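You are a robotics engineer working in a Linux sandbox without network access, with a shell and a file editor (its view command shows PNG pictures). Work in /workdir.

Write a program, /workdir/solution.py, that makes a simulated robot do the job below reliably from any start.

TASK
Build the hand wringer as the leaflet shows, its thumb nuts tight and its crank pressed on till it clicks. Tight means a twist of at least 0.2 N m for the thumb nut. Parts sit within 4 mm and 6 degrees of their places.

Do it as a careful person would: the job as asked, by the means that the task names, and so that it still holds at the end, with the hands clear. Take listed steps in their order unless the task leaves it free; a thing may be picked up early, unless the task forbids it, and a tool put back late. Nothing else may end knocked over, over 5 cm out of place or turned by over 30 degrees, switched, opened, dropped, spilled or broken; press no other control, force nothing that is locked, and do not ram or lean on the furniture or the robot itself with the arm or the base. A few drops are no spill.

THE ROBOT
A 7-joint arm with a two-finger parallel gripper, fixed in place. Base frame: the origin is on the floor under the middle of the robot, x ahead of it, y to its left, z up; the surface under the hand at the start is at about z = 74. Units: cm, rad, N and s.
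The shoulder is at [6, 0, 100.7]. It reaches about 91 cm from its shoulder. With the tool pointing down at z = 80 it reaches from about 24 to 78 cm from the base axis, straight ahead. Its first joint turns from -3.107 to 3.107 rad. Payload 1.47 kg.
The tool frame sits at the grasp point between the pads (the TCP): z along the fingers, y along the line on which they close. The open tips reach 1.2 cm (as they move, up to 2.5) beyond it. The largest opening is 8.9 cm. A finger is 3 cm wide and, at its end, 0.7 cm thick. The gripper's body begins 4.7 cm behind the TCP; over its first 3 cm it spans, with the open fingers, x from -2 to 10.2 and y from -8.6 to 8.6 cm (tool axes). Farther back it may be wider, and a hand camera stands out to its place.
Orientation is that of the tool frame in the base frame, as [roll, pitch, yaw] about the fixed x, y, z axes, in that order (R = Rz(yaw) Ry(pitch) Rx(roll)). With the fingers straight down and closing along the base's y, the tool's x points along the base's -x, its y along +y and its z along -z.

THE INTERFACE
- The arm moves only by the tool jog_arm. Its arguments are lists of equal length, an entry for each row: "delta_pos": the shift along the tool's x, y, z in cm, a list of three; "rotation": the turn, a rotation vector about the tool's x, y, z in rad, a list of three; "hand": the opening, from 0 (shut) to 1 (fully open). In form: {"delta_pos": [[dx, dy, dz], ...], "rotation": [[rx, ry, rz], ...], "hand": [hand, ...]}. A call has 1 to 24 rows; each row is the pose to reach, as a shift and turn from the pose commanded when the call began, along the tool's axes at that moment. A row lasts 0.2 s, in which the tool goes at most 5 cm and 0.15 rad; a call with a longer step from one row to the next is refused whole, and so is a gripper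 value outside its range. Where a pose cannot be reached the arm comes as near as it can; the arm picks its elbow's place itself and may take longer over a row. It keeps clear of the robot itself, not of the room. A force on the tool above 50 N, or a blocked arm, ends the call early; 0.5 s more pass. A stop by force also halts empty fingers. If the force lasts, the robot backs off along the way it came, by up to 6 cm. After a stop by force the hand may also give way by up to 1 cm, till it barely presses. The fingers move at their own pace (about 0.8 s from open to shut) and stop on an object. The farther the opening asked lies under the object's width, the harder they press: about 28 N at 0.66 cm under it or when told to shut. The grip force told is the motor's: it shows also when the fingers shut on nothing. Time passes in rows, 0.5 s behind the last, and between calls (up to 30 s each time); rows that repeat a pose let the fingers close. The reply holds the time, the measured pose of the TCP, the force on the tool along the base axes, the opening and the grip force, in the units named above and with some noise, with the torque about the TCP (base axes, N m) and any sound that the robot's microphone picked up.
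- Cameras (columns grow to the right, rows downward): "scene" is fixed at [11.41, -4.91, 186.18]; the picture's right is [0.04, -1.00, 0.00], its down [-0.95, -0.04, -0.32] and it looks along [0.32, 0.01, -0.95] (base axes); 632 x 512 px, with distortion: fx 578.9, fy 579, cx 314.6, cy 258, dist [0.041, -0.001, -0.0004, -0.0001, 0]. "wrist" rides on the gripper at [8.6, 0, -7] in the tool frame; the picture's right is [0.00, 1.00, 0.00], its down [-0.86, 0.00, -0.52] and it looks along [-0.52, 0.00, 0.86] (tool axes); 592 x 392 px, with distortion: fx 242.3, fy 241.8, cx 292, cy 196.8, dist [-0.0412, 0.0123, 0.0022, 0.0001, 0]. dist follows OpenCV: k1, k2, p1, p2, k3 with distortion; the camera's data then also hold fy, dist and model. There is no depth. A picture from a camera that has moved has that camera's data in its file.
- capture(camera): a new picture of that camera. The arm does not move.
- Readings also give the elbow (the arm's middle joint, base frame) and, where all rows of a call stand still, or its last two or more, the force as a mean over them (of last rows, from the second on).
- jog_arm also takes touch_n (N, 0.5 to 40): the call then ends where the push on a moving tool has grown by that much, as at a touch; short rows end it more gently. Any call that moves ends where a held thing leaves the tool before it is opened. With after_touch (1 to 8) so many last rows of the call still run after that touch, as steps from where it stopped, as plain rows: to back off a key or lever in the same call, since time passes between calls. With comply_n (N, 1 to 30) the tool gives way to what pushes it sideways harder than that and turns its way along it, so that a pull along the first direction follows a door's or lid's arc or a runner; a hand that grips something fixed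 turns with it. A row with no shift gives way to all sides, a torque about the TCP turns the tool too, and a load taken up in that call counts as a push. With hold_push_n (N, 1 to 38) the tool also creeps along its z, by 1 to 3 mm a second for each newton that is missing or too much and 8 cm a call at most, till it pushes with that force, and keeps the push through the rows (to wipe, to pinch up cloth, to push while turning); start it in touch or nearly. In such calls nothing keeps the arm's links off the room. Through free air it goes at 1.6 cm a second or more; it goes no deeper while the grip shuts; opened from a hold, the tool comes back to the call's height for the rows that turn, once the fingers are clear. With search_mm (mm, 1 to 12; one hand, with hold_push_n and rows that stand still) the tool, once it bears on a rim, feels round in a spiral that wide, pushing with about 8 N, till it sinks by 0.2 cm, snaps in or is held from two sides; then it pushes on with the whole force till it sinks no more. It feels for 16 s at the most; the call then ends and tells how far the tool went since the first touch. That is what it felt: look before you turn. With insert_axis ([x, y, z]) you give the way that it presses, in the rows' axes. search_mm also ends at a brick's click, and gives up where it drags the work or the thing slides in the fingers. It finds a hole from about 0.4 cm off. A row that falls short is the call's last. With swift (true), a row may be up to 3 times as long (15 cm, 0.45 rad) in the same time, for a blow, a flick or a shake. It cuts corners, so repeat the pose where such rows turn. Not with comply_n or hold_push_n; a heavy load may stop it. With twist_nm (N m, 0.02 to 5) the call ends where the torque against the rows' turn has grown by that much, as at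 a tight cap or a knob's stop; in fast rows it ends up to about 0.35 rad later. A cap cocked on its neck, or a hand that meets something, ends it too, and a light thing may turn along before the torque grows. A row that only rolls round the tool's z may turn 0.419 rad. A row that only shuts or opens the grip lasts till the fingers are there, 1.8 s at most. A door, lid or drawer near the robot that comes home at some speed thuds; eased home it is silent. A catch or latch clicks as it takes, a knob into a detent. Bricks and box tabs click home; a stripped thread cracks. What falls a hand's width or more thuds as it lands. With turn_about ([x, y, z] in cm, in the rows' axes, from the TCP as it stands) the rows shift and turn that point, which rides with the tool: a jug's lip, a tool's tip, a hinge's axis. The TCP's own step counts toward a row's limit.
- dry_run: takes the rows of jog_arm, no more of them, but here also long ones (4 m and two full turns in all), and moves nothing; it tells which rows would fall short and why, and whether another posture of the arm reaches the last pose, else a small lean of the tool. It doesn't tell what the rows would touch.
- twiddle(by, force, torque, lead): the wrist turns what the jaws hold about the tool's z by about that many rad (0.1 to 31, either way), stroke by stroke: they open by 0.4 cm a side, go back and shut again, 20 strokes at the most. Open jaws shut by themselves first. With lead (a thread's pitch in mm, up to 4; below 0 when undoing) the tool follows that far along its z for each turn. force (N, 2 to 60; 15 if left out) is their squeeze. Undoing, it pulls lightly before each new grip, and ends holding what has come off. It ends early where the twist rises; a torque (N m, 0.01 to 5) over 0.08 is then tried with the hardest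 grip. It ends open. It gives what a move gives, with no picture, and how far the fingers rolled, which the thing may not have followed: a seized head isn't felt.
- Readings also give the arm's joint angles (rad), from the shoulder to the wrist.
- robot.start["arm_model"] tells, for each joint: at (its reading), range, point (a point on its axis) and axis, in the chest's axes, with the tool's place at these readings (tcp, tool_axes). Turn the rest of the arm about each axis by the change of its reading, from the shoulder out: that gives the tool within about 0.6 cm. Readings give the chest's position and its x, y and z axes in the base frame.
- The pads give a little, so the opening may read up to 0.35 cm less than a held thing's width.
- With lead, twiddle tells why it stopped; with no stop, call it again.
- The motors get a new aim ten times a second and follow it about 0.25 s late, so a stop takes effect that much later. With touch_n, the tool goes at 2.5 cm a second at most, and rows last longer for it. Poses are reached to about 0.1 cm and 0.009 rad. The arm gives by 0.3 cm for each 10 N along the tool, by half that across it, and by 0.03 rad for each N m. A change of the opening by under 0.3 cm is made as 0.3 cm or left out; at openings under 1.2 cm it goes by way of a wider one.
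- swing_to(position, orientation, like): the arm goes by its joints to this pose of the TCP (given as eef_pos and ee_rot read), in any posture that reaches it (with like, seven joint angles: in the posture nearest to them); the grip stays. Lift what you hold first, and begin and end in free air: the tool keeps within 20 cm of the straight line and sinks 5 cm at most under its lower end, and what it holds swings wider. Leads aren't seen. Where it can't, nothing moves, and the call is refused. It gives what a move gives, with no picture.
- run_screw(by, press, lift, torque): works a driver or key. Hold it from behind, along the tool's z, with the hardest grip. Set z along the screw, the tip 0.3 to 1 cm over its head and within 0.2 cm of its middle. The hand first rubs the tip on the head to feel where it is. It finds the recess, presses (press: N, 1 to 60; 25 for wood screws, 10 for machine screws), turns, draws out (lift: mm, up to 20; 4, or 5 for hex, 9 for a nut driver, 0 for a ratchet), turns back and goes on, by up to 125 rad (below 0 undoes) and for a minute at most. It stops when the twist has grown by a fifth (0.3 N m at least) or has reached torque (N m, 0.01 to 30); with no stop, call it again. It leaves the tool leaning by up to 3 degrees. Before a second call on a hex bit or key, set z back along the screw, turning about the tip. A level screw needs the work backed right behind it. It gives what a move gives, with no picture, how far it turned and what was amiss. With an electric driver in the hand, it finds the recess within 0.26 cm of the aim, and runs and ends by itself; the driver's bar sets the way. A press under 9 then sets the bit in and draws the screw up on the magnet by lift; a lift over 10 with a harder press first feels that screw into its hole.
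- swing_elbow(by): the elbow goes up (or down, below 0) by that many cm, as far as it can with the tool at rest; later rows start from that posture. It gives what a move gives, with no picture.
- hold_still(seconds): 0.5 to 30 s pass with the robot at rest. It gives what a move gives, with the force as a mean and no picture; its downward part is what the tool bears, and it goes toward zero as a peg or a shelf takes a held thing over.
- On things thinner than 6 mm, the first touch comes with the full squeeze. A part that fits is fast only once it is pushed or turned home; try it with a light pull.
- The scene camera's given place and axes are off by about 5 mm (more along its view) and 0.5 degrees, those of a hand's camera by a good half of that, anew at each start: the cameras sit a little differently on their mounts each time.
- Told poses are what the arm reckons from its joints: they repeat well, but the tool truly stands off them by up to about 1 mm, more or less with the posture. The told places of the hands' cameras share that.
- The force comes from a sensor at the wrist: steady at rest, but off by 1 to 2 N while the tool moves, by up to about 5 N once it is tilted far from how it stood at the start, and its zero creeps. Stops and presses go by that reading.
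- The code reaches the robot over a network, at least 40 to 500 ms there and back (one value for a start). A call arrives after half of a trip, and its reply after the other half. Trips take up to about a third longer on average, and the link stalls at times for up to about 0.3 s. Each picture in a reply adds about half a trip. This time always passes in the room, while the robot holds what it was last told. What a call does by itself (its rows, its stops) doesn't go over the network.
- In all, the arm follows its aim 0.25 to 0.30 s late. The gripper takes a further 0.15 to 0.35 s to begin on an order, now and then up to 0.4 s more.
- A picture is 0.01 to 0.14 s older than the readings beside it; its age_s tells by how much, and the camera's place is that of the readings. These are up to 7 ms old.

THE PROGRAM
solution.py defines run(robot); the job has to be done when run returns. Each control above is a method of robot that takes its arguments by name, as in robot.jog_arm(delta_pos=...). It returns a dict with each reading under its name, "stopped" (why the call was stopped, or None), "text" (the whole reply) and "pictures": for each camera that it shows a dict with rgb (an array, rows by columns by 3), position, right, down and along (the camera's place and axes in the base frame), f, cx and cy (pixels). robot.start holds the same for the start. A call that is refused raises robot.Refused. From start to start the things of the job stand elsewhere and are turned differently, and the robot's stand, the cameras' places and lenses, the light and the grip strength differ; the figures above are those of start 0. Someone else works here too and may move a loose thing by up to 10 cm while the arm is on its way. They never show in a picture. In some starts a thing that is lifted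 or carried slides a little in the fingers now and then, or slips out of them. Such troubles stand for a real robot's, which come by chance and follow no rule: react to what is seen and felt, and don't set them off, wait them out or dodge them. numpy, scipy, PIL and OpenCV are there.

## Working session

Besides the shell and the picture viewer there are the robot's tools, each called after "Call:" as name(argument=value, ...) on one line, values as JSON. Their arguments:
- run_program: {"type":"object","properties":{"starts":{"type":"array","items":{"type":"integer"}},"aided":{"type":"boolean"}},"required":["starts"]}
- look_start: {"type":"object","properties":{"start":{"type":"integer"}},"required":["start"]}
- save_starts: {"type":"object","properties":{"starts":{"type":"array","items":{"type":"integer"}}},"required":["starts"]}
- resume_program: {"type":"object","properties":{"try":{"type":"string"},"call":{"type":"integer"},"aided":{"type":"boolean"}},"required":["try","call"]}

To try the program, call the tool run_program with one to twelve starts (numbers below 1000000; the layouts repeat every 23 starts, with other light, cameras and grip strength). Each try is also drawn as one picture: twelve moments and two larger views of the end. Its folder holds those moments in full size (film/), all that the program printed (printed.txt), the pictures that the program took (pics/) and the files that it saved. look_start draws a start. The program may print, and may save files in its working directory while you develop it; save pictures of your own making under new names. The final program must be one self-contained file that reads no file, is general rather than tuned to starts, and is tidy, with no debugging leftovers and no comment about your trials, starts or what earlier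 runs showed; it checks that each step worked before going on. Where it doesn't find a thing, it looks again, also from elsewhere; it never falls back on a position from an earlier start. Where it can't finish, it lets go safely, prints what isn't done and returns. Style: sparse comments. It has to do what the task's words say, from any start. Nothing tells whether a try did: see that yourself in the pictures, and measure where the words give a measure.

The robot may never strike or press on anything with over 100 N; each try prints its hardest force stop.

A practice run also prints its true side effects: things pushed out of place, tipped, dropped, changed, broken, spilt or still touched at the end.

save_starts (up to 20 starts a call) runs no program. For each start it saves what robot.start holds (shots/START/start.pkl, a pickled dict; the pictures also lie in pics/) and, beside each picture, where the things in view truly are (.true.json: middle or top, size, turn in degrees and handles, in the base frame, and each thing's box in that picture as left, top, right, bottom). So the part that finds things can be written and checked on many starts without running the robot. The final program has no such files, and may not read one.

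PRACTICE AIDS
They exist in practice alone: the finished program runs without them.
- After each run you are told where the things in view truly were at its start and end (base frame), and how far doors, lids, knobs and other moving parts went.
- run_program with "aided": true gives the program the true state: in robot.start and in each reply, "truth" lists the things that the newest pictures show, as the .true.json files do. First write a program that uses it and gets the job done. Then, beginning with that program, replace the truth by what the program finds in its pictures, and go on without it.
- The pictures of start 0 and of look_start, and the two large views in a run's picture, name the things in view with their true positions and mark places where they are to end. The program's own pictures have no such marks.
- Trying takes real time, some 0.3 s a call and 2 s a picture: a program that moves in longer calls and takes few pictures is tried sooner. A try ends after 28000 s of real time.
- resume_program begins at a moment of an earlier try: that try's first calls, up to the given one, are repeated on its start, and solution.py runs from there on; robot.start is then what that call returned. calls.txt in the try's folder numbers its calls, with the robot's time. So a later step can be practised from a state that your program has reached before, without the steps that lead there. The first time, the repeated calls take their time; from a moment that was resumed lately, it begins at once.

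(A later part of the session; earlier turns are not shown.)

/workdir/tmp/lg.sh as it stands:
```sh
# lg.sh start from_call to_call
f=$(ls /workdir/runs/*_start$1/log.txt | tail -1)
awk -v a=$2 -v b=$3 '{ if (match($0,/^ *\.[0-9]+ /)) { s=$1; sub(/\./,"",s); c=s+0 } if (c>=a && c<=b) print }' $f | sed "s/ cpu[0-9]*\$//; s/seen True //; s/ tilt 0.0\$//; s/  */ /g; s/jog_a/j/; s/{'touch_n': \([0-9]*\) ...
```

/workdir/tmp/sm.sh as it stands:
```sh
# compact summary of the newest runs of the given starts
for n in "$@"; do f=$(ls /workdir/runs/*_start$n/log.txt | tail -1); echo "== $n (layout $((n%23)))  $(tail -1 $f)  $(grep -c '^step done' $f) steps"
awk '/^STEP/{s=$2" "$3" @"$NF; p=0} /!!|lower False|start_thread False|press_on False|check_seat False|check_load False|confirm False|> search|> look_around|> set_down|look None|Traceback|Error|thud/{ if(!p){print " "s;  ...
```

Call:
run_program(starts=[253,254,255,257,258,259,260,261,262,264,265,268], aided=true)

```text
start 253: the program ran to its end; ended at 590 s after 287 calls; force stops 0; side effects: none; picture: runs/021_start253/film.png
truly, at the start (base frame, cm): wringer bed middle [47.5, -1.3, 82.5], turned 135.0 degrees; drip pan middle [46.8, 34.7, 75.7], turned 1.0 degrees; pedestal block middle [35.0, -28.8, 77.4], turned -2.0 degrees; wooden block middle [40.5, -28.8, 76.9], turned -2.0 degrees; pressure block middle [46.0, -28.8, 76.7], turned -2.0 degrees; pedestal block middle [35.0, -41.2, 77.4], turned 2.0 degrees; wooden block middle [40.5, -41.2, 76.9], turned 2.0 degrees; pressure block middle [46.0, -41.2, 76.7], turned 2.0 degrees; drive roller middle [47.3, 21.2, 76.9], turned -89.0 degrees; idle roller middle [47.0, 28.1, 76.9], turned -89.0 degrees; wringer bridge middle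 [46.6, 42.7, 76.2], turned 1.0 degrees; pressure spring middle [30.7, -19.9, 75.2], turned 59.0 degrees; pressure spring middle [52.8, -38.4, 76.1], turned -160.0 degrees; pressure spring middle [51.2, -34.6, 76.1], turned 170.0 degrees; pressure spring middle [52.1, -51.3, 75.2], turned -67.0 degrees; thumb nut middle [49.6, -19.6, 74.8], turned -103.0 degrees
truly, at the end (base frame, cm): wringer bed middle [47.5, -1.3, 82.5], turned 135.0 degrees; drip pan middle [47.5, -1.3, 76.9], turned -45.0 degrees; pedestal block middle [39.4, 6.9, 78.6], turned 135.0 degrees; wooden block middle [39.4, 6.9, 83.1], turned 135.0 degrees; pressure block middle [46.0, -28.8, 76.7], turned -2.0 degrees; pedestal block middle [55.6, -9.5, 78.6], turned 134.0 degrees; wooden block middle [29.1, 7.7, 75.1], turned 19.0 degrees; pressure block middle [46.0, -41.2, 76.7], turned 2.0 degrees; drive roller middle [48.6, -2.5, 81.1], turned -136.0 degrees; idle roller middle [47.0, 28.1, 76.9], turned -89.0 degrees; wringer bridge middle [46.6, 42.7, 76.2], turned 1.0 degrees; pressure spring middle [30.7, -19.9, 75.2], turned 59.0 degrees; pressure spring middle [52.8, -38.4, 76.1], turned -160.0 degrees; pressure spring middle [51.2, -34.6, 76.1], turned 170.0 degrees; pressure spring middle [52.1, -51.3, 75.2], turned -67.0 degrees; thumb nut middle [49.6, -19.6, 74.8], turned -103.0 degrees
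Not done (a swing was refused: it found no way there; nothing moved): wooden block, idle roller, pressure block, pressure block, spring, spring, spring, spring, bridge, thumb nut, thumb nut, thumb nut, thumb nut, crank

start 254: the program ran to its end; ended at 1994 s after 736 calls; force stops 8, the hardest at 73 N; side effects: none; picture: runs/021_start254/film.png
truly, at the start (base frame, cm): wringer bed middle [29.7, 38.8, 82.5], turned 122.0 degrees; drip pan middle [9.6, 70.7, 75.7], turned 42.0 degrees; pedestal block middle [45.1, 18.5, 77.4], turned 43.0 degrees; wooden block middle [49.0, 22.4, 76.9], turned 43.0 degrees; pressure block middle [76.6, 17.6, 76.3], turned -167.0 degrees; pedestal block middle [53.9, 9.8, 77.4], turned 47.0 degrees; wooden block middle [57.8, 13.7, 76.9], turned 47.0 degrees; pressure block middle [61.7, 17.5, 76.7], turned 47.0 degrees; drive roller middle [18.9, 60.7, 76.9], turned -48.0 degrees; idle roller middle [14.1, 65.8, 76.9], turned -48.0 degrees; wringer bridge middle [4.3, 76.6, 76.2], turned 42.0 degrees; pressure spring middle [53.9, 40.0, 75.2], turned 125.0 degrees; pressure spring middle [57.1, 23.5, 76.1], turned -168.0 degrees; pressure spring middle [74.5, 27.9, 76.1], turned 86.0 degrees; pressure spring middle [72.8, 25.1, 76.1], turned -142.0 degrees; thumb nut middle [58.5, 35.9, 75.7], turned -45.0 degrees
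truly, at the end (base frame, cm): wringer bed middle [29.7, 38.7, 82.5], turned 122.0 degrees; drip pan middle [29.8, 38.7, 76.9], turned 122.0 degrees; pedestal block middle [23.6, 48.5, 78.6], turned 122.0 degrees; wooden block middle [35.8, 28.9, 83.1], turned -58.0 degrees; pressure block middle [35.7, 29.0, 87.0], turned -59.0 degrees; pedestal block middle [35.8, 28.9, 78.6], turned 122.0 degrees; wooden block middle [23.6, 48.6, 83.1], turned 122.0 degrees; pressure block middle [23.6, 48.6, 87.0], turned 122.0 degrees; drive roller middle [30.6, 37.3, 81.1], turned -148.0 degrees; idle roller middle [29.7, 38.7, 85.2], turned 32.0 degrees; wringer bridge middle [29.7, 38.7, 90.7], turned -58.0 degrees; pressure spring middle [26.1, 50.1, 88.2], turned 48.0 degrees; pressure spring middle [33.2, 27.3, 88.2], turned -123.0 degrees; pressure spring middle [38.3, 30.5, 88.2], turned -110.0 degrees; thumb nut middle [33.2, 27.4, 91.0], turned -80.0 degrees; thumb nut middle [26.1, 50.1, 91.0], turned -39.0 degrees
Not done (the way was blocked: stopped in row 1: the force on the tool passed its limit at 62 N (the readings are from after the stop); the commanded pose is now the measured one): crank

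start 255: the program ran to its end; ended at 1645 s after 594 calls; force stops 0; side effects: none; picture: runs/021_start255/film.png
truly, at the start (base frame, cm): wringer bed middle [38.9, 41.1, 82.5], turned -37.0 degrees; drip pan middle [9.0, 63.9, 75.7], turned 47.0 degrees; pedestal block middle [49.2, 15.3, 77.4], turned -161.0 degrees; wooden block middle [77.8, 10.6, 75.1], turned 137.0 degrees; pressure block middle [52.9, 19.2, 76.7], turned 43.0 degrees; pedestal block middle [53.9, 2.7, 77.4], turned 47.0 degrees; wooden block middle [57.8, 6.6, 76.9], turned 47.0 degrees; pressure block middle [61.7, 10.5, 76.7], turned 47.0 degrees; drive roller middle [19.1, 54.7, 76.9], turned -43.0 degrees; idle roller middle [13.9, 59.4, 76.9], turned -43.0 degrees; wringer bridge middle [3.2, 69.3, 76.2], turned 47.0 degrees; pressure spring middle [46.5, 24.5, 74.7], turned -116.0 degrees; pressure spring middle [65.9, 12.9, 76.1], turned 55.0 degrees; pressure spring middle [59.3, 16.8, 76.1], turned -130.0 degrees; pressure spring middle [62.2, -2.5, 75.2], turned 144.0 degrees; thumb nut middle [58.5, 28.9, 75.7], turned -45.0 degrees
truly, at the end (base frame, cm): wringer bed middle [38.9, 41.0, 82.5], turned -37.0 degrees; drip pan middle [38.9, 41.1, 76.9], turned -37.0 degrees; pedestal block middle [29.7, 47.9, 78.6], turned 143.0 degrees; wooden block middle [29.7, 48.0, 83.1], turned -37.0 degrees; pressure block middle [29.7, 48.0, 87.0], turned 143.0 degrees; pedestal block middle [48.1, 34.1, 78.6], turned -37.0 degrees; wooden block middle [48.2, 34.2, 83.1], turned 143.0 degrees; pressure block middle [48.2, 34.2, 87.0], turned 143.0 degrees; drive roller middle [40.1, 40.1, 81.1], turned 53.0 degrees; idle roller middle [39.0, 41.0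, 85.2], turned 53.0 degrees; wringer bridge middle [39.0, 41.0, 90.7], turned -37.0 degrees; pressure spring middle [27.8, 45.5, 88.2], turned -38.0 degrees; pressure spring middle [31.4, 50.2, 88.2], turned 139.0 degrees; pressure spring middle [46.4, 31.8, 88.2], turned -140.0 degrees; pressure spring middle [49.8, 36.5, 88.2], turned -162.0 degrees; thumb nut middle [49.9, 36.5, 91.0], turned -27.0 degrees

start 257: the program ran to its end; ended at 2086 s after 956 calls; force stops 0; side effects: none; picture: runs/021_start257/film.png
truly, at the start (base frame, cm): wringer bed middle [26.9, 44.4, 82.5], turned 48.0 degrees; drip pan middle [4.6, 71.8, 75.7], turned 45.0 degrees; pedestal block middle [38.0, 18.5, 77.4], turned 43.0 degrees; wooden block middle [41.9, 22.4, 76.9], turned 43.0 degrees; pressure block middle [71.1, 19.4, 76.3], turned 28.0 degrees; pedestal block middle [46.8, 9.8, 77.4], turned 47.0 degrees; wooden block middle [50.7, 13.7, 76.9], turned 47.0 degrees; pressure block middle [54.6, 17.5, 76.7], turned 47.0 degrees; drive roller middle [14.3, 62.3, 76.9], turned -45.0 degrees; idle roller middle [9.2, 67.1, 76.9], turned -45.0 degrees; wringer bridge middle [-1.1, 77.4, 76.2], turned 45.0 degrees; pressure spring middle [30.7, 19.5, 75.2], turned -144.0 degrees; pressure spring middle [65.4, 28.2, 76.1], turned -40.0 degrees; pressure spring middle [48.2, 25.2, 76.1], turned -178.0 degrees; pressure spring middle [65.0, 18.5, 76.1], turned -179.0 degrees; thumb nut middle [48.8, 36.8, 75.7], turned 46.0 degrees
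truly, at the end (base frame, cm): wringer bed middle [26.9, 44.4, 82.5], turned 48.0 degrees; drip pan middle [26.8, 44.4, 76.9], turned 48.0 degrees; pedestal block middle [19.1, 35.8, 78.6], turned 48.0 degrees; wooden block middle [19.1, 35.8, 83.1], turned 48.0 degrees; pressure block middle [19.1, 35.8, 87.0], turned -132.0 degrees; pedestal block middle [34.6, 53.0, 78.6], turned -132.0 degrees; wooden block middle [34.6, 53.0, 83.1], turned -132.0 degrees; pressure block middle [34.6, 53.0, 87.0], turned -132.0 degrees; drive roller middle [25.8, 43.2, 81.1], turned 138.0 degrees; idle roller middle [26.9, 44.4, 85.2], turned -42.0 degrees; wringer bridge middle [27.0, 44.4, 90.7], turned -132.0 degrees; pressure spring middle [21.5, 33.8, 88.2], turned -81.0 degrees; pressure spring middle [36.9, 50.9, 88.2], turned -57.0 degrees; thumb nut middle [21.0, 34.0, 92.6], turned -20.0 degrees; thumb nut middle [52.3, 11.5, 75.7], turned 177.0 degrees; thumb nut middle [21.4, 33.8, 91.0], turned -20.0 degrees
Not done (the thumb nut slipped out of the fingers): thumb nut, thumb nut, thumb nut, crank

start 258: the program ran to its end; ended at 1803 s after 564 calls; force stops 0; side effects: none; picture: runs/021_start258/film.png
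truly, at the start (base frame, cm): wringer bed middle [36.5, 33.2, 82.5], turned -51.0 degrees; drip pan middle [15.6, 64.1, 75.7], turned 44.0 degrees; pedestal block middle [52.4, 8.3, 77.4], turned 153.0 degrees; wooden block middle [68.5, -2.9, 76.5], turned 103.0 degrees; pressure block middle [61.4, 19.0, 76.7], turned -145.0 degrees; pedestal block middle [61.0, 2.7, 77.4], turned 47.0 degrees; wooden block middle [64.8, 6.6, 76.9], turned 47.0 degrees; pressure block middle [68.7, 10.5, 76.7], turned 47.0 degrees; drive roller middle [25.1, 54.4, 76.9], turned -46.0 degrees; idle roller middle [20.2, 59.4, 76.9], turned -46.0 degrees; wringer bridge middle [10.1, 69.9, 76.2], turned 44.0 degrees; pressure spring middle [56.3, 0.7, 75.2], turned 172.0 degrees; pressure spring middle [80.4, 20.2, 76.1], turned 145.0 degrees; pressure spring middle [70.8, 17.9, 76.1], turned 93.0 degrees; pressure spring middle [74.2, 12.8, 76.1], turned -45.0 degrees; thumb nut middle [63.3, 27.8, 75.7], turned 66.0 degrees
truly, at the end (base frame, cm): wringer bed middle [36.5, 33.2, 82.5], turned -51.0 degrees; drip pan middle [36.5, 33.3, 76.9], turned 129.0 degrees; pedestal block middle [29.2, 42.1, 78.6], turned 129.0 degrees; wooden block middle [43.9, 24.2, 83.1], turned 129.0 degrees; pressure block middle [43.9, 24.2, 87.0], turned -51.0 degrees; pedestal block middle [43.9, 24.3, 78.6], turned 129.0 degrees; wooden block middle [29.2, 42.2, 83.1], turned 129.0 degrees; pressure block middle [29.2, 42.2, 87.0], turned 129.0 degrees; drive roller middle [35.6, 34.4, 81.1], turned 39.0 degrees; idle roller middle [36.5, 33.2, 85.2], turned -141.0 degrees; wringer bridge middle [36.5, 33.3, 90.7], turned 129.0 degrees; pressure spring middle [26.9, 40.2, 88.2], turned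 169.0 degrees; pressure spring middle [46.2, 26.2, 88.2], turned 157.0 degrees; pressure spring middle [31.6, 44.0, 88.2], turned 91.0 degrees; pressure spring middle [41.5, 22.4, 88.2], turned -21.0 degrees; thumb nut middle [41.5, 22.4, 91.0], turned 35.0 degrees

start 259: the program ran to its end; ended at 1848 s after 652 calls; force stops 0; side effects: none; picture: runs/021_start259/film.png
truly, at the start (base frame, cm): wringer bed middle [43.3, 36.6, 82.5], turned -143.0 degrees; drip pan middle [18.7, 64.7, 75.7], turned 45.0 degrees; pedestal block middle [74.8, 4.5, 76.5], turned 141.0 degrees; wooden block middle [52.6, 8.2, 76.9], turned -32.0 degrees; pressure block middle [60.0, 19.2, 76.7], turned 43.0 degrees; pedestal block middle [61.0, 2.7, 77.4], turned 47.0 degrees; wooden block middle [63.9, 8.9, 76.9], turned 44.0 degrees; pressure block middle [68.7, 10.5, 76.7], turned 47.0 degrees; drive roller middle [28.5, 55.2, 76.9], turned -45.0 degrees; idle roller middle [23.4, 60.0, 76.9], turned -45.0 degrees; wringer bridge middle [13.1, 70.4, 76.2], turned 45.0 degrees; pressure spring middle [54.1, 26.5, 75.2], turned 170.0 degrees; pressure spring middle [67.0, 18.8, 76.1], turned -79.0 degrees; pressure spring middle [70.1, 16.9, 76.1], turned -45.0 degrees; pressure spring middle [77.1, 12.5, 76.1], turned -79.0 degrees; thumb nut middle [62.6, 29.0, 75.7], turned -169.0 degrees
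truly, at the end (base frame, cm): wringer bed middle [43.3, 36.6, 82.5], turned -143.0 degrees; drip pan middle [43.4, 36.7, 76.9], turned 36.0 degrees; pedestal block middle [52.6, 43.5, 78.6], turned 37.0 degrees; wooden block middle [34.1, 29.7, 83.1], turned -143.0 degrees; pressure block middle [34.0, 29.7, 87.0], turned -144.0 degrees; pedestal block middle [34.0, 29.8, 78.6], turned -143.0 degrees; wooden block middle [52.6, 43.5, 83.1], turned 37.0 degrees; pressure block middle [52.6, 43.5, 87.0], turned -144.0 degrees; drive roller middle [44.7, 37.6, 81.1], turned -53.0 degrees; idle roller middle [43.3, 36.6, 85.2], turned -53.0 degrees; wringer bridge middle [43.4, 36.6, 90.7], turned 37.0 degrees; pressure spring middle [54.4, 41.0, 88.2], turned 81.0 degrees; pressure spring middle [35.8, 27.4, 88.2], turned -120.0 degrees; thumb nut middle [32.3, 32.2, 91.0], turned -141.0 degrees; thumb nut middle [35.9, 27.3, 91.0], turned 168.0 degrees; thumb nut middle [54.3, 41.1, 91.0], turned -30.0 degrees
Not done (a pose is out of reach): crank

start 260: the program ran to its end; ended at 965 s after 481 calls; force stops 0; side effects: none; picture: runs/021_start260/film.png
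truly, at the start (base frame, cm): wringer bed middle [34.1, 46.0, 82.5], turned 126.0 degrees; drip pan middle [15.2, 75.3, 75.7], turned 45.0 degrees; pedestal block middle [48.6, 22.1, 77.4], turned 43.0 degrees; wooden block middle [52.5, 26.0, 76.9], turned 43.0 degrees; pressure block middle [69.1, 10.8, 76.3], turned 51.0 degrees; pedestal block middle [57.4, 13.3, 77.4], turned 47.0 degrees; wooden block middle [61.3, 17.2, 76.9], turned 47.0 degrees; pressure block middle [65.2, 21.1, 76.7], turned 47.0 degrees; drive roller middle [24.9, 65.8, 76.9], turned -45.0 degrees; idle roller middle [19.9, 70.6, 76.9], turned -45.0 degrees; wringer bridge middle [9.5, 81.0, 76.2], turned 45.0 degrees; pressure spring middle [54.3, 10.5, 75.2], turned -57.0 degrees; pressure spring middle [62.4, 31.6, 76.1], turned -45.0 degrees; pressure spring middle [65.8, 25.7, 76.1], turned 117.0 degrees; pressure spring middle [77.9, 27.2, 76.1], turned -111.0 degrees; thumb nut middle [42.6, 27.7, 74.8], turned -122.0 degrees
truly, at the end (base frame, cm): wringer bed middle [33.9, 45.9, 82.5], turned 127.0 degrees; drip pan middle [33.9, 45.9, 76.9], turned 127.0 degrees; pedestal block middle [27.0, 55.0, 78.6], turned -53.0 degrees; wooden block middle [26.9, 55.1, 83.1], turned -53.0 degrees; pressure block middle [27.0, 55.2, 87.0], turned 127.0 degrees; pedestal block middle [40.8, 36.7, 78.6], turned 127.0 degrees; wooden block middle [40.8, 36.7, 83.1], turned 127.0 degrees; pressure block middle [40.8, 36.7, 87.0], turned 127.0 degrees; drive roller middle [32.8, 47.3, 81.1], turned 37.0 degrees; idle roller middle [33.8, 46.1, 85.2], turned 37.0 degrees; wringer bridge middle [9.5, 81.0, 76.2], turned 45.0 degrees; pressure spring middle [29.3, 56.9, 88.2], turned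 86.0 degrees; pressure spring middle [24.6, 53.4, 88.2], turned 37.0 degrees; pressure spring middle [38.4, 35.0, 88.2], turned 109.0 degrees; pressure spring middle [43.2, 38.6, 88.2], turned -76.0 degrees; thumb nut middle [42.6, 27.7, 74.8], turned -122.0 degrees
Not done (the bridge cannot be gripped): bridge, thumb nut, thumb nut, thumb nut, thumb nut, crank

start 261: the program ran to its end; ended at 1633 s after 647 calls; force stops 0; side effects: none; picture: runs/021_start261/film.png
truly, at the start (base frame, cm): wringer bed middle [48.1, 8.7, 82.5], turned -158.0 degrees; drip pan middle [47.5, 42.5, 75.7], turned 0.0 degrees; pedestal block middle [33.1, -20.0, 77.4], turned 85.0 degrees; wooden block middle [40.5, -18.8, 76.9], turned -2.0 degrees; pressure block middle [52.6, -42.0, 75.8], turned 63.0 degrees; pedestal block middle [35.0, -31.2, 77.4], turned 2.0 degrees; wooden block middle [40.5, -31.2, 76.9], turned 2.0 degrees; pressure block middle [46.0, -31.2, 76.7], turned 2.0 degrees; drive roller middle [47.7, 28.9, 76.9], turned -90.0 degrees; idle roller middle [47.5, 35.9, 76.9], turned -90.0 degrees; wringer bridge middle [47.4, 50.5, 76.2], turned 0.0 degrees; pressure spring middle [51.8, -10.3, 74.7], turned 90.0 degrees; pressure spring middle [50.3, -32.5, 76.1], turned 64.0 degrees; pressure spring middle [44.7, -23.2, 76.1], turned -35.0 degrees; pressure spring middle [41.7, -37.8, 76.1], turned -129.0 degrees; thumb nut middle [35.8, -9.9, 75.3], turned 177.0 degrees
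truly, at the end (base frame, cm): wringer bed middle [47.8, 9.0, 82.5], turned -160.0 degrees; drip pan middle [47.9, 9.1, 76.9], turned 20.0 degrees; pedestal block middle [37.1, 5.0, 78.6], turned -159.0 degrees; wooden block middle [58.7, 13.1, 83.1], turned -159.0 degrees; pressure block middle [37.0, 5.0, 87.0], turned -160.0 degrees; pedestal block middle [58.6, 13.1, 78.6], turned -160.0 degrees; wooden block middle [37.0, 5.0, 83.1], turned 21.0 degrees; pressure block middle [58.6, 13.1, 87.0], turned -160.0 degrees; drive roller middle [49.4, 9.6, 81.1], turned -69.0 degrees; idle roller middle [47.8, 9.1, 85.2], turned -70.0 degrees; wringer bridge middle [47.8, 9.0, 90.7], turned 20.0 degrees; pressure spring middle [38.1, 2.2, 88.2], turned -6.0 degrees; thumb nut middle [40.0, -33.9, 76.2], turned -135.0 degrees; thumb nut middle [38.1, 2.2, 91.0], turned -89.0 degrees; thumb nut middle [57.5, 15.9, 91.0], turned -77.0 degrees; thumb nut middle [36.0, 7.8, 91.0], turned -18.0 degrees
Not done (the thumb nut cannot be turned the right way): thumb nut, crank

start 262: the program ran to its end; ended at 2144 s after 819 calls; force stops 6, the hardest at 102 N; side effects: wr crank on the floor; picture: runs/021_start262/film.png
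truly, at the start (base frame, cm): wringer bed middle [49.0, 12.0, 82.5], turned 158.0 degrees; drip pan middle [49.0, 47.5, 75.7], turned 0.0 degrees; pedestal block middle [35.0, -13.8, 77.4], turned -2.0 degrees; wooden block middle [38.6, -36.9, 76.5], turned 1.0 degrees; pressure block middle [46.0, -13.8, 76.7], turned -2.0 degrees; pedestal block middle [35.0, -26.2, 77.4], turned 2.0 degrees; wooden block middle [40.5, -26.2, 76.9], turned 2.0 degrees; pressure block middle [46.0, -26.2, 76.7], turned 2.0 degrees; drive roller middle [49.2, 33.9, 76.9], turned -90.0 degrees; idle roller middle [49.0, 40.9, 76.9], turned -90.0 degrees; wringer bridge middle [49.0, 55.5, 76.2], turned 0.0 degrees; pressure spring middle [30.0, -25.5, 75.2], turned 157.0 degrees; pressure spring middle [51.9, -19.3, 76.1], turned -125.0 degrees; pressure spring middle [49.7, -26.0, 76.1], turned 2.0 degrees; pressure spring middle [53.3, -32.9, 76.1], turned -103.0 degrees; thumb nut middle [52.4, -7.6, 75.7], turned -140.0 degrees
truly, at the end (base frame, cm): wringer bed middle [49.0, 12.0, 82.5], turned 158.0 degrees; drip pan middle [49.0, 12.0, 76.9], turned -23.0 degrees; pedestal block middle [38.4, 16.5, 78.6], turned 157.0 degrees; wooden block middle [59.8, 7.6, 83.1], turned 158.0 degrees; pressure block middle [38.4, 16.5, 87.0], turned -22.0 degrees; pedestal block middle [59.7, 7.6, 78.6], turned 158.0 degrees; wooden block middle [38.4, 16.5, 83.1], turned 158.0 degrees; pressure block middle [59.8, 7.7, 87.0], turned 158.0 degrees; drive roller middle [50.6, 11.4, 81.1], turned -113.0 degrees; idle roller middle [49.2, 12.1, 85.2], turned -112.0 degrees; wringer bridge middle [49.1, 12.0, 90.7], turned -22.0 degrees; pressure spring middle [58.6, 4.9, 88.2],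 turned -150.0 degrees; pressure spring middle [37.3, 13.6, 88.2], turned -50.0 degrees; thumb nut middle [60.8, 10.4, 91.0], turned -152.0 degrees; thumb nut middle [58.5, 4.9, 91.0], turned -89.0 degrees; thumb nut middle [39.6, 19.1, 91.0], turned -43.0 degrees
Not done (the crank is nowhere to be seen): crank

start 264: the program ran to its end; ended at 1044 s after 567 calls; force stops 0; side effects: none; picture: runs/021_start264/film.png
truly, at the start (base frame, cm): wringer bed middle [41.7, 7.1, 82.5], turned 0.0 degrees; drip pan middle [48.0, 51.9, 75.7], turned 1.0 degrees; pedestal block middle [35.0, -8.8, 77.4], turned -2.0 degrees; wooden block middle [40.5, -8.8, 76.9], turned -2.0 degrees; pressure block middle [39.3, -31.3, 75.8], turned -87.0 degrees; pedestal block middle [33.8, -20.8, 77.4], turned -110.0 degrees; wooden block middle [40.5, -21.2, 76.9], turned 2.0 degrees; pressure block middle [46.0, -21.2, 76.7], turned 2.0 degrees; drive roller middle [48.5, 38.3, 76.9], turned -89.0 degrees; idle roller middle [48.2, 45.3, 76.9], turned -89.0 degrees; wringer bridge middle [47.9, 59.9, 76.2], turned 1.0 degrees; pressure spring middle [46.0, -3.7, 76.1], turned 116.0 degrees; pressure spring middle [51.0, -21.4, 76.1], turned -158.0 degrees; pressure spring middle [47.1, -14.2, 76.1], turned 168.0 degrees; pressure spring middle [57.1, -32.0, 75.2], turned 5.0 degrees; thumb nut middle [55.4, -4.0, 75.7], turned -134.0 degrees
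truly, at the end (base frame, cm): wringer bed middle [41.7, 7.1, 82.5], turned 0.0 degrees; drip pan middle [41.8, 7.2, 76.9], turned 0.0 degrees; pedestal block middle [30.3, 7.1, 78.6], turned -180.0 degrees; wooden block middle [53.3, 7.2, 83.1], turned 0.0 degrees; pressure block middle [53.3, 7.2, 87.0], turned -180.0 degrees; pedestal block middle [53.3, 7.2, 78.6], turned -180.0 degrees; wooden block middle [30.2, 7.1, 83.1], turned -180.0 degrees; pressure block middle [30.2, 7.1, 87.0], turned 0.0 degrees; drive roller middle [43.5, 7.1, 81.1], turned -90.0 degrees; idle roller middle [41.8, 7.1, 85.2], turned -90.0 degrees; wringer bridge middle [43.6, 57.1, 76.2], turned 0.0 degrees; pressure spring middle [53.2, 10.2, 88.2], turned -121.0 degrees; pressure spring middle [30.2, 10.1, 88.2], turned -147.0 degrees; pressure spring middle [52.9, -5.0, 75.6], turned -180.0 degrees; pressure spring middle [30.3, 4.1, 88.2], turned 104.0 degrees; thumb nut middle [55.4, -4.0, 75.7], turned -133.0 degrees
Not done (the spring cannot be gripped): spring, bridge, thumb nut, thumb nut, thumb nut, thumb nut, crank

start 265: the program ran to its end; ended at 609 s after 306 calls; force stops 0; side effects: none; picture: runs/021_start265/film.png
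truly, at the start (base frame, cm): wringer bed middle [39.4, 46.8, 82.5], turned -132.0 degrees; drip pan middle [13.4, 74.7, 75.7], turned 47.0 degrees; pedestal block middle [48.6, 22.1, 77.4], turned 43.0 degrees; wooden block middle [65.1, 7.7, 76.6], turned -5.0 degrees; pressure block middle [56.4, 29.8, 76.7], turned 43.0 degrees; pedestal block middle [57.4, 13.3, 77.4], turned 47.0 degrees; wooden block middle [61.3, 17.2, 76.9], turned 47.0 degrees; pressure block middle [65.2, 19.2, 76.7], turned 47.0 degrees; drive roller middle [23.5, 65.6, 76.9], turned -43.0 degrees; idle roller middle [18.2, 70.2, 76.9], turned -43.0 degrees; wringer bridge middle [7.5, 80.2, 76.2], turned 47.0 degrees; pressure spring middle [51.9, 12.5, 74.7], turned 140.0 degrees; pressure spring middle [57.9, 22.8, 76.1], turned 138.0 degrees; pressure spring middle [66.1, 29.9, 76.1], turned -56.0 degrees; pressure spring middle [81.2, 23.0, 75.2], turned -7.0 degrees; thumb nut middle [42.1, 27.8, 74.8], turned 173.0 degrees
truly, at the end (base frame, cm): wringer bed middle [39.4, 46.8, 82.5], turned -132.0 degrees; drip pan middle [39.4, 46.8, 76.9], turned 48.0 degrees; pedestal block middle [47.1, 55.4, 78.6], turned 48.0 degrees; wooden block middle [31.8, 38.0, 83.1], turned -132.0 degrees; pressure block middle [56.4, 29.8, 76.7], turned 43.0 degrees; pedestal block middle [31.8, 38.2, 78.6], turned 48.0 degrees; wooden block middle [50.2, 23.4, 76.9], turned -62.0 degrees; pressure block middle [65.2, 19.2, 76.7], turned 47.0 degrees; drive roller middle [40.5, 48.0, 81.1], turned -42.0 degrees; idle roller middle [18.2, 70.2, 76.9], turned -43.0 degrees; wringer bridge middle [7.5, 80.2, 76.2], turned 47.0 degrees; pressure spring middle [51.9, 12.5, 74.7], turned 140.0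 degrees; pressure spring middle [57.9, 22.8, 76.1], turned 138.0 degrees; pressure spring middle [66.1, 29.9, 76.1], turned -56.0 degrees; pressure spring middle [81.2, 23.0, 75.2], turned -7.0 degrees; thumb nut middle [42.1, 27.8, 74.8], turned 173.0 degrees
Not done (a pose is out of reach): wooden block, idle roller, pressure block, pressure block, spring, spring, spring, spring, bridge, thumb nut, thumb nut, thumb nut, thumb nut, crank

start 268: the program ran to its end; ended at 2068 s after 695 calls; force stops 8, the hardest at 61 N; side effects: none; picture: runs/021_start268/film.png
truly, at the start (base frame, cm): wringer bed middle [47.5, -0.4, 82.5], turned 0.0 degrees; drip pan middle [46.8, 38.9, 75.7], turned -4.0 degrees; pedestal block middle [32.8, -26.3, 77.4], turned -138.0 degrees; wooden block middle [40.5, -23.8, 76.9], turned -2.0 degrees; pressure block middle [47.9, -46.7, 75.8], turned 83.0 degrees; pedestal block middle [35.0, -36.2, 77.4], turned 2.0 degrees; wooden block middle [40.5, -36.2, 76.9], turned 2.0 degrees; pressure block middle [46.0, -36.2, 76.7], turned 2.0 degrees; drive roller middle [46.1, 25.3, 76.9], turned -94.0 degrees; idle roller middle [46.4, 32.3, 76.9], turned -94.0 degrees; wringer bridge middle [47.3, 46.8, 76.2], turned -4.0 degrees; pressure spring middle [45.6, -22.7, 76.1], turned 165.0 degrees; pressure spring middle [54.8, -27.5, 76.1], turned 173.0 degrees; pressure spring middle [58.2, -37.5, 76.1], turned 130.0 degrees; pressure spring middle [57.1, -45.8, 75.2], turned -155.0 degrees; thumb nut middle [53.8, -14.5, 74.8], turned 154.0 degrees
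truly, at the end (base frame, cm): wringer bed middle [47.5, -0.4, 82.5], turned 0.0 degrees; drip pan middle [47.6, -0.4, 76.9], turned 0.0 degrees; pedestal block middle [59.1, -0.4, 78.6], turned -180.0 degrees; wooden block middle [59.1, -0.4, 83.1], turned 0.0 degrees; pressure block middle [36.0, -0.5, 87.0], turned 0.0 degrees; pedestal block middle [36.1, -0.5, 78.6], turned 0.0 degrees; wooden block middle [36.0, -0.5, 83.1], turned 0.0 degrees; pressure block middle [59.1, -0.3, 87.0], turned 0.0 degrees; drive roller middle [49.3, -0.4, 81.1], turned -90.0 degrees; idle roller middle [47.6, -0.4, 85.2], turned -90.0 degrees; wringer bridge middle [47.6, -0.3, 90.7], turned 0.0 degrees; pressure spring middle [59.1, -3.3, 88.2], turned 106.0 degrees; thumb nut middle [36.0, 2.6, 91.0], turned -139.0 degrees; thumb nut middle [59.0, -3.3, 91.0], turned -124.0 degrees; thumb nut middle [59.0, 2.7, 91.0], turned 68.0 degrees; thumb nut middle [36.0, -3.4, 91.0], turned -144.0 degrees
Not done (the way was blocked: stopped in row 5: the force on the tool passed its limit at 59 N (the readings are from after the stop); the commanded pose is now the measured one): crank
```

```bash
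cd /workdir; bash tmp/sm.sh 253 254 255 257 258 259 | cut -c1-135 | uniq | head -150
```

```text
== 253 (layout 0)  END real 889 cpu 165  5 steps
 drip pan @18
    !! mount Trouble the drip pan has slid in the fingers
    > set_down
    !! mount Lost the drip pan slipped out of the fingers
    > look_around drip pan
 wooden block @166
    .182 swing t339 [39.29, 6.87, 100.72] F [0.1, -0.4, 0.3] [0.04, 0.01, 0.01] w 0.0 thud the held thing left the tool; the commanded 
    !! mount Lost the wooden block slipped out of the fingers
    > look_around wooden block
 wooden block @213
    !! pick NoWay a swing was refused: it found no way there; nothing moved
== 254 (layout 1)  END real 3717 cpu 179  18 steps
 bridge [ @349
    lower False left [-0.01 0.04 0.68]
 crank [15.1 @527
    !! mount Trouble the way was blocked: stopped in row 1: the force on the tool passed its limit at 63 N (the readings are from after
    > set_down
    !! mount Trouble the way was blocked: stopped in row 1: the force on the tool passed its limit at 62 N (the readings are from after
    > set_down
    !! mount Trouble the way was blocked: stopped in row 1: the force on the tool passed its limit at 71 N (the readings are from after
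    > set_down
    !! mount Trouble the way was blocked: stopped in row 1: the force on the tool passed its limit at 61 N (the readings are from after
    > set_down
    !! mount Trouble the way was blocked: stopped in row 1: the force on the tool passed its limit at 68 N (the readings are from after
    > set_down
    !! mount Trouble the way was blocked: stopped in row 1: the force on the tool passed its limit at 72 N (the readings are from after
    > set_down
    !! mount Trouble the way was blocked: stopped in row 1: the force on the tool passed its limit at 73 N (the readings are from after
    > set_down
    !! mount Trouble the way was blocked: stopped in row 1: the force on the tool passed its limit at 62 N (the readings are from after
    > set_down
== 255 (layout 2)  END real 3240 cpu 151  19 steps
 wooden block @149
    lower False left [0. 0.05 8.81]
    lower False left [0.02 0.04 8.8 ]
 pressure block @209
    lower False left [-0.02 -0.02 5.65]
    lower False left [-0.05 -0.02 5.71]
 bridge [ @385
    lower False left [0.03 0.06 0.46]
    lower False left [-0.02 0.02 0.5 ]
    lower False left [0.05 0.01 1.66]
 crank [15.1 @541
    check_seat False seen True s0.16 d[-0.13 0.08 -0.1 ] a[ 0.01 -2.08 -0.86] 
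== 257 (layout 4)  END real 3792 cpu 236  15 steps
 pressure block @208
    lower False left [0.05 0.03 3.65]
    lower False left [ 0.05 -0.01 3.97]
    lower False left [0.12 0.03 3.6 ]
    lower False left [ 0.02 -0.05 4. ]
    lower False left [0.02 0.12 3.59]
    lower False left [ 0.14 -0.07 3.7 ]
    !! mount Trouble the pressure block does not go on
    > set_down
 bridge [ @408
    lower False left [0.01 0.07 1.73]
 thumb nut @505
    !! tighten Lost the thumb nut slipped out of the fingers
    > look_around thumb nut
    > search 
    start_thread False left [-0. 0.01 1.69]
    start_thread False left [-0.01 -0.01 1.7 ]
    start_thread False left [0.06 0.13 1.66]
    start_thread False left [-0.03 -0. 1.67]
    start_thread False left [-0.04 0.11 1.67]
    start_thread False left [0.06 0.04 1.68]
    !! mount Trouble the thumb nut does not go on
    > set_down
    start_thread False left [-0.01 0. 1.59]
    start_thread False left [-0.03 0.07 1.56]
    start_thread False left [0.03 0.15 1.63]
    start_thread False left [-0.12 -0.04 1.53]
    start_thread False left [-0.15 0.04 1.58]
    start_thread False left [-0.01 -0.05 1.55]
    !! mount Trouble the thumb nut does not go on
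    > set_down
    start_thread False left [0. 0. 1.63]
    start_thread False left [ 0.02 -0.04 1.67]
    start_thread False left [0.13 0.1 1.63]
    start_thread False left [ 0.02 -0.06 1.62]
    start_thread False left [0.01 0.05 1.63]
    start_thread False left [0.11 0.02 1.65]
    !! mount Trouble the thumb nut does not go on
    > set_down
    start_thread False left [-0.01 -0. 1.56]
    !! mount Lost the thumb nut slipped out of the fingers
    > look_around thumb nut
    > search 
    > set_down
    start_thread False left [0.02 0.05 1.62]
    start_thread False left [-0.07 0.07 1.62]
    start_thread False left [0.02 0.13 1.63]
    !! mount Trouble the thumb nut has slid in the fingers
    > set_down
    !! tighten Lost the thumb nut slipped out of the fingers
    > look_around thumb nut
    > search 
== 258 (layout 5)  END real 3415 cpu 159  19 steps
 spring [-11.5 @246
    lower False left [0.01 0. 2.8 ]
 crank [15.1 @488
    > set_down
== 259 (layout 6)  END real 3291 cpu 181  18 steps
 crank [15.1 @485
    > set_down
    !! mount NoWay a pose is out of reach
    > set_down
    !! mount NoWay a pose is out of reach
    > set_down
    !! mount NoWay a pose is out of reach
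    > set_down
    !! mount NoWay a pose is out of reach
    > set_down
    !! mount NoWay a pose is out of reach
    > set_down
    !! mount NoWay a pose is out of reach
    > set_down
    !! mount NoWay a pose is out of reach
    > set_down
```

```bash
cd /workdir; bash tmp/sm.sh 260 261 262 264 265 268 | cut -c1-115 | sed 's/(the read.*//' | awk '!s[$0]++ || /^==|@/' | head -120
```

```text
== 260 (layout 7)  END real 1490 cpu 170  13 steps
 pedestal block @40
    !! mount NoWay a pose is out of reach
    > set_down
 pressure block @246
    lower False left [0.05 0.02 3.92]
    lower False left [-0.05 0.01 5.76]
    lower False left [-0.02 0.03 5.72]
    lower False left [-0.18 0.31 5.89]
    lower False left [-0.06 0.24 5.75]
    lower False left [0.18 0.82 5.8 ]
    !! mount Trouble the pressure block does not go on
    lower False left [ 0.01 -0.02 4.77]
 bridge [ @446
   !! step Trouble the bridge cannot be gripped
== 261 (layout 8)  END real 2938 cpu 193  17 steps
 thumb nut @480
   !! step Trouble the thumb nut cannot be turned the right way
== 262 (layout 9)  END real 3769 cpu 203  18 steps
 wooden block @117
    !! pick Lost the wooden block slipped out of the fingers
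    > look_around wooden block
 pressure block @234
    confirm False seen True s0.05 d[0.02 0.04 0.02] a[-0.07 -0. 0.18] terr [-0.81 -6.48 0.01] tilt 0.0
    !! pick Trouble the pressure block has been moved
    look None
 thumb nut @395
    !! pick Lost the thumb nut slipped out of the fingers
    > look_around thumb nut
 crank [15.1 @543
    !! mount Trouble the way was blocked: stopped in row 5: the force on the tool passed its limit at 71 N (the rea
    !! mount Trouble the way was blocked: stopped in row 5: the force on the tool passed its limit at 102 N (the re
    !! mount Trouble the way was blocked: stopped in row 5: the force on the tool passed its limit at 50 N (the rea
    !! mount Trouble the way was blocked: stopped in row 5: the force on the tool passed its limit at 74 N (the rea
    !! mount Trouble the way was blocked: stopped in row 5: the force on the tool passed its limit at 67 N (the rea
    !! mount NoWay the arm fell short
    !! mount Trouble the way was blocked: stopped in row 5: the force on the tool passed its limit at 55 N (the rea
    .713 swing t1990 [39.87, -29.07, 93.75] F [-2.6, 0.5, 0.0] [-0.14, -0.37, -0.01] w 4.76 thud the held thing lef
    !! set_down Lost the crank slipped out of the fingers
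    .714 jog_a 10 [ 0.01 -0.08 -4. ] t1993 [39.9, -28.96, 97.68] F [-1.84, 1.21, -0.34] [-0.17, -0.28, -0.01] w 0.0
    > look_around crank
    > search 
    !! search Trouble the crank is nowhere to be seen
== 264 (layout 11)  END real 1549 cpu 233  12 steps
 pedestal block @77
    lower False left [ 0.01 0. 15.22]
    lower False left [-0.01 0.02 15.21]
    lower False left [ 0.02 0.07 15.21]
    lower False left [ 0.04 0.05 15.19]
    lower False left [ 0.23 0.71 15.36]
    lower False left [ 0.26 -0.3 15.28]
    !! mount Trouble the pedestal block does not go on
    lower False left [ 0.05 -0.03 15.36]
    lower False left [-0.02 0.06 15.38]
    lower False left [ 0.07 0.01 15.39]
    lower False left [ 0.04 0.03 15.38]
    lower False left [ 0.04 0.06 15.37]
    lower False left [ 0.12 0.11 15.37]
 spring [11.5 @411
    .427 swing t778 [53.3, 6.86, 98.2] F [-0.6, 6.0, -0.5] [-0.6, -0.05, 0.03] w 0.0 thud the held thing left the t
    !! mount Lost the spring slipped out of the fingers
    > look_around spring
 spring [11.5 @494
   !! step Trouble the spring cannot be gripped
== 265 (layout 12)  END real 999 cpu 157  5 steps
 wooden block @138
    !! mount Trouble the wooden block has slid in the fingers
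== 268 (layout 15)  END real 3711 cpu 212  18 steps
 crank [15.1 @494
    !! mount Trouble the way was blocked: stopped in row 6: the force on the tool passed its limit at 56 N (the rea
    !! mount Trouble the way was blocked: stopped in row 5: the force on the tool passed its limit at 57 N (the rea
    !! mount Trouble the way was blocked: stopped in row 5: the force on the tool passed its limit at 59 N (the rea
    !! mount Trouble the way was blocked: stopped in row 5: the force on the tool passed its limit at 60 N (the rea
    !! mount Trouble the way was blocked: stopped in row 5: the force on the tool passed its limit at 61 N (the rea
```

```bash
cd /workdir; bash tmp/lg.sh 254 527 552 160 | grep -v 'snap #' | tail -28; echo; bash tmp/lg.sh 262 552 572 160 | grep -v 'snap #'| head -24; echo;  bash tmp/lg.sh 268 503 520 160 | grep -v 'snap #' | head -22
```

```text
 look crank [68.94 33.05 76.24] yaw -45.7 tilt 90.0 s0.45 
 plan 1.4+1.1 w6.7/8.1/8.1 l-0/18 p[ 2.2 -0.7 -2.3] drop 0.0
 > pick
 .533 j 3 [0. 0. 0.] t1696 [68.23 33.2 88.12] F [0.25 0.42 0.06] [-0.06 0.05 -0.01] w 8.18 
 .534 swing t1700 [68.2 33.82 82.5] F [0.1 0.7 0.2] [-0.11 0.02 0.0] w 8.18 
 confirm True s0.48 d[0.01 0.04 0.08] a[ 0.59 -0.7 0.36] 
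 .536 j 5 [0.02 0. 4.32] T5 t1702 [68.17 33.77 78.2] F [0.1 0.2 0.2] [-0.03 0.02 0.0] w 8.18 
 .537 j 4 [ 0. -0.01 0.6 ] T5 t1704 [68.16 33.77 77.6] F [0.2 0.2 0.1] [-0.03 0.05 0.0] w 8.18 
 .538 j 3 [0. 0. 0.] t1705 [68.16 33.77 77.64] F [0.23 0.19 0.3] [-0.02 0.03 0.0] w 6.81 
 memorise d[ 0.07 0.01 -0.06] a[-0.07 0.1 -0.12] 
 .540 j 4 [-0.01 0.08 -5. ] t1707 [68.2 33.8 82.55] F [0.2 0.0 -0.7] [-0.01 0.06 0.01] w 6.81 
 > mount
 .541 j 4 [ 0.82 -2.7 -11.29] t1708 [65.53 32.39 93.82] F [0.5 0.0 -0.4] [0.0 0.09 0.0] w 6.81 
 .542 swing t1711 [42.4 23.28 93.83] F [0.2 0.6 -0.7] [-0.09 0.04 0.02] w 6.81 
 .543 j 5 [ 0.02 3.71 11.41] t1712 [42.82 24.44 84.2] F [-10.7 3.2 43.9] [3.04 1.06 0.67] w 6.81 
 .544 j 1 [-0.95 -0.35 2.47] t1713 [42.81 24.49 84.16] F [-0.8 0.3 2.0] [0.13 0.04 0.05] w 6.81 row 1: the force on the tool passed its limit at 63 N (the readi
 !! mount Trouble the way was blocked: stopped in row 1: the force on the tool passed its limit at 63 N (the readings are from after the stop); the commanded po
 > recover
 > lay_aside
 > set_down
 .545 j 4 [ 0.89 -2.36 -8.68] t1715 [42.74 24.42 93.13] F [0.0 0.4 -0.9] [-0.06 0.02 0.02] w 6.81 
 .546 swing t1718 [56.35 11.58 93.23] F [0.4 0.3 -0.6] [-0.04 0.06 0.0] w 6.81 
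 .547 j 5 [-0. 0.01 12. ] t1719 [56.27 11.64 81.18] F [0.3 0.3 -0.4] [-0.04 0.05 0.01] w 6.81 
 check_load True s0.47 d[-0.01 -0. -0.01] a[-0.2 -0.39 -0.11] 
 .549 j 1 [ 0.01 0.01 -0. ] t1720 [56.35 11.56 81.19] F [0.2 0.3 -0.5] [-0.04 0.04 0.01] w 6.81 
 .550 j 7 [-0.02 0.01 3. ] T4 t1722 [56.36 11.61 78.2] F [0.2 0.5 -0.6] [-0.07 0.02 0.01] w 6.81 
 .551 j 5 [-0.01 0. 0.7 ] T4 t1724 [56.35 11.62 77.61] F [-0.7 0.1 1.8] [-0.05 0.03 -0.02] w 6.81 
 .552 j 3 [0. 0. 0.] t1725 [56.35 11.63 77.52] F [0.19 0.29 0.6] [-0.05 0.07 0.0] w 8.25 

 .553 j 5 [ 0.01 -0.04 4.42] T5 t1703 [61.99 -19.06 77.86] F [-1.7 0.6 -0.5] [-0.08 -0.27 -0.01] w 8.07 
 .554 j 4 [-0. -0.01 0.6 ] T5 t1705 [61.97 -19.07 77.33] F [-1.7 0.5 -0.4] [-0.06 -0.28 0.0] w 8.07 
 .555 j 3 [0. 0. 0.] t1706 [62.0 -19.08 77.37] F [-1.94 0.6 0.65] [-0.06 -0.32 0.01] w 6.8 
 memorise d[ 0. 0. -0.02] a[ 0.05 -0.02 -0.05] 
 .557 j 4 [ 0. 0.07 -5. ] t1708 [61.97 -19.12 82.35] F [-1.7 0.6 -1.1] [-0.09 -0.26 -0.01] w 6.8 
 > mount
 .558 j 4 [ 0.01 0.15 -11.27] t1710 [61.95 -19.08 93.62] F [-1.6 0.6 -1.5] [-0.08 -0.26 0.0] w 6.8 
 .559 swing t1712 [68.35 7.25 93.6] F [-1.4 0.8 -2.3] [-0.13 -0.19 0.09] w 6.8 
 .560 j 5 [-0.01 3.8 11.38] t1714 [68.31 7.66 83.16] F [-1.5 2.2 -2.5] [-0.26 -0.15 -0.07] w 6.8 row 5: the force on the tool passed its limit at 71 N (the read
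 !! mount Trouble the way was blocked: stopped in row 5: the force on the tool passed its limit at 71 N (the readings are from after the stop); the commanded po
 > recover
 > lay_aside
 > set_down
 .561 j 4 [ 0.19 -3.18 -9.61] t1716 [68.26 7.6 93.31] F [-1.2 0.6 -2.2] [-0.13 -0.14 0.08] w 6.8 
 .562 swing t1720 [37.49 -29.54 93.3] F [-1.6 0.5 -1.0] [-0.06 -0.26 0.0] w 6.8 
 .563 j 5 [ 0. -0.01 12. ] t1722 [37.53 -29.54 81.27] F [-1.5 0.5 -0.8] [-0.06 -0.25 0.0] w 6.8 
 check_load True s0.31 d[-0.01 -0. 0.01] a[ 0.03 -0.1 0.05] 
 .565 j 1 [ 0.01 0. -0.01] t1723 [37.53 -29.55 81.3] F [-1.7 0.5 -0.9] [-0.06 -0.28 0.0] w 6.8 
 .566 j 7 [-0. -0. 3.] T4 t1726 [37.51 -29.49 78.24] F [-1.6 0.5 -0.8] [-0.06 -0.25 -0.01] w 6.8 
 .567 j 8 [-0. -0. 1.1] T4 t1728 [37.56 -29.53 77.66] F [-2.1 0.9 0.2] [-0.05 -0.32 0.01] w 6.8 row 7: TOUCH; the commanded pose now lies on the rows line as fa
 .568 j 3 [0. 0. 0.] t1729 [37.56 -29.53 77.66] F [-1.75 0.5 -0.21] [-0.05 -0.28 0.0] w 8.25 
 .569 j 3 [ 0.01 0.01 -6. ] t1731 [37.53 -29.54 83.67] F [-1.6 0.6 -0.2] [-0.08 -0.25 -0.01] w 8.25 
 .570 j 3 [0. 0. 0.] t1732 [37.54 -29.56 83.66] F [-1.61 0.6 -0.18] [-0.08 -0.25 0.0] w 8.84 
 look at crank [ 36.77 -28.81 76.36] yaw 136.9 tilt 90.0 s0.31 

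 .503 j 5 [-0. -0.03 4.43] T5 t1720 [62.17 -29.18 78.02] F [-0.2 0.1 0.1] [-0.02 -0.07 0.03] w 8.07 
 .504 j 4 [-0. -0.01 0.6 ] T5 t1721 [62.14 -29.2 77.42] F [0.1 -0.2 -0.2] [0.03 -0.01 0.03] w 8.07 
 .505 j 3 [0. 0. 0.] t1723 [62.16 -29.21 77.46] F [-0.27 -0.02 0.94] [0.03 0.03 0.03] w 6.8 
 memorise d[ 0.03 -0.01 0.01] a[-0.07 -0.32 0.26] 
 .507 j 4 [ 0.04 0.05 -5. ] t1725 [62.11 -29.21 82.4] F [0.4 -0.7 -0.6] [0.1 0.04 0.02] w 6.8 
 > mount
 .508 j 5 [ 0.1 0.16 -14.33] t1727 [62.07 -29.24 96.63] F [-0.1 0.1 -1.1] [-0.01 -0.03 0.02] w 6.8 
 .509 swing t1729 [67.5 2.3 96.83] F [-0.3 -0.1 -0.8] [0.01 -0.07 0.02] w 6.8 
 .510 j 6 [-0.1 4.71 14.24] t1731 [67.16 2.49 84.75] F [-5.2 -1.1 2.3] [0.09 -0.12 0.15] w 6.8 row 6: the force on the tool passed its limit at 56 N (the readin
 !! mount Trouble the way was blocked: stopped in row 6: the force on the tool passed its limit at 56 N (the readings are from after the stop); the commanded po
 > recover
 > lay_aside
 > set_down
 .511 j 4 [ 0.62 -3.33 -10.97] t1733 [67.19 2.48 96.05] F [-0.2 -1.2 -1.9] [0.12 -0.05 0.02] w 6.8 
 .512 swing t1737 [37.51 -39.92 96.27] F [0.3 0.0 -0.9] [0.0 0.02 0.03] w 6.8 
 .513 j 6 [-0.11 0.02 15. ] t1739 [37.5 -39.89 81.29] F [0.1 -0.4 -0.5] [0.05 -0.03 0.03] w 6.8 
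 check_load True s0.55 d[-0.02 -0. -0.02] a[-0.15 -0.93 -0.09] 
 .515 j 1 [-0. 0.01 0. ] t1740 [37.53 -39.93 81.31] F [0.3 -0.3 -0.7] [0.04 0.0 0.03] w 6.8 
 .516 j 7 [-0.07 0.01 3. ] T4 t1742 [37.52 -39.94 78.31] F [0.2 -0.3 -0.8] [0.04 -0.01 0.04] w 6.8 
 .517 j 8 [-0.03 0. 1.1 ] T4 t1745 [37.54 -39.96 77.51] F [0.0 0.5 0.3] [-0.08 0.01 0.01] w 6.8 row 8: TOUCH; the commanded pose now lies on the rows line as fa
 .518 j 3 [0. 0. 0.] t1746 [37.54 -39.97 77.51] F [0.13 0.21 0.14] [-0.04 0.0 0.02] w 8.15 
 .519 j 3 [ 0.14 -0.02 -6. ] t1748 [37.52 -39.85 83.51] F [-0.1 0.0 -0.5] [-0.01 -0.04 0.04] w 8.15 
```

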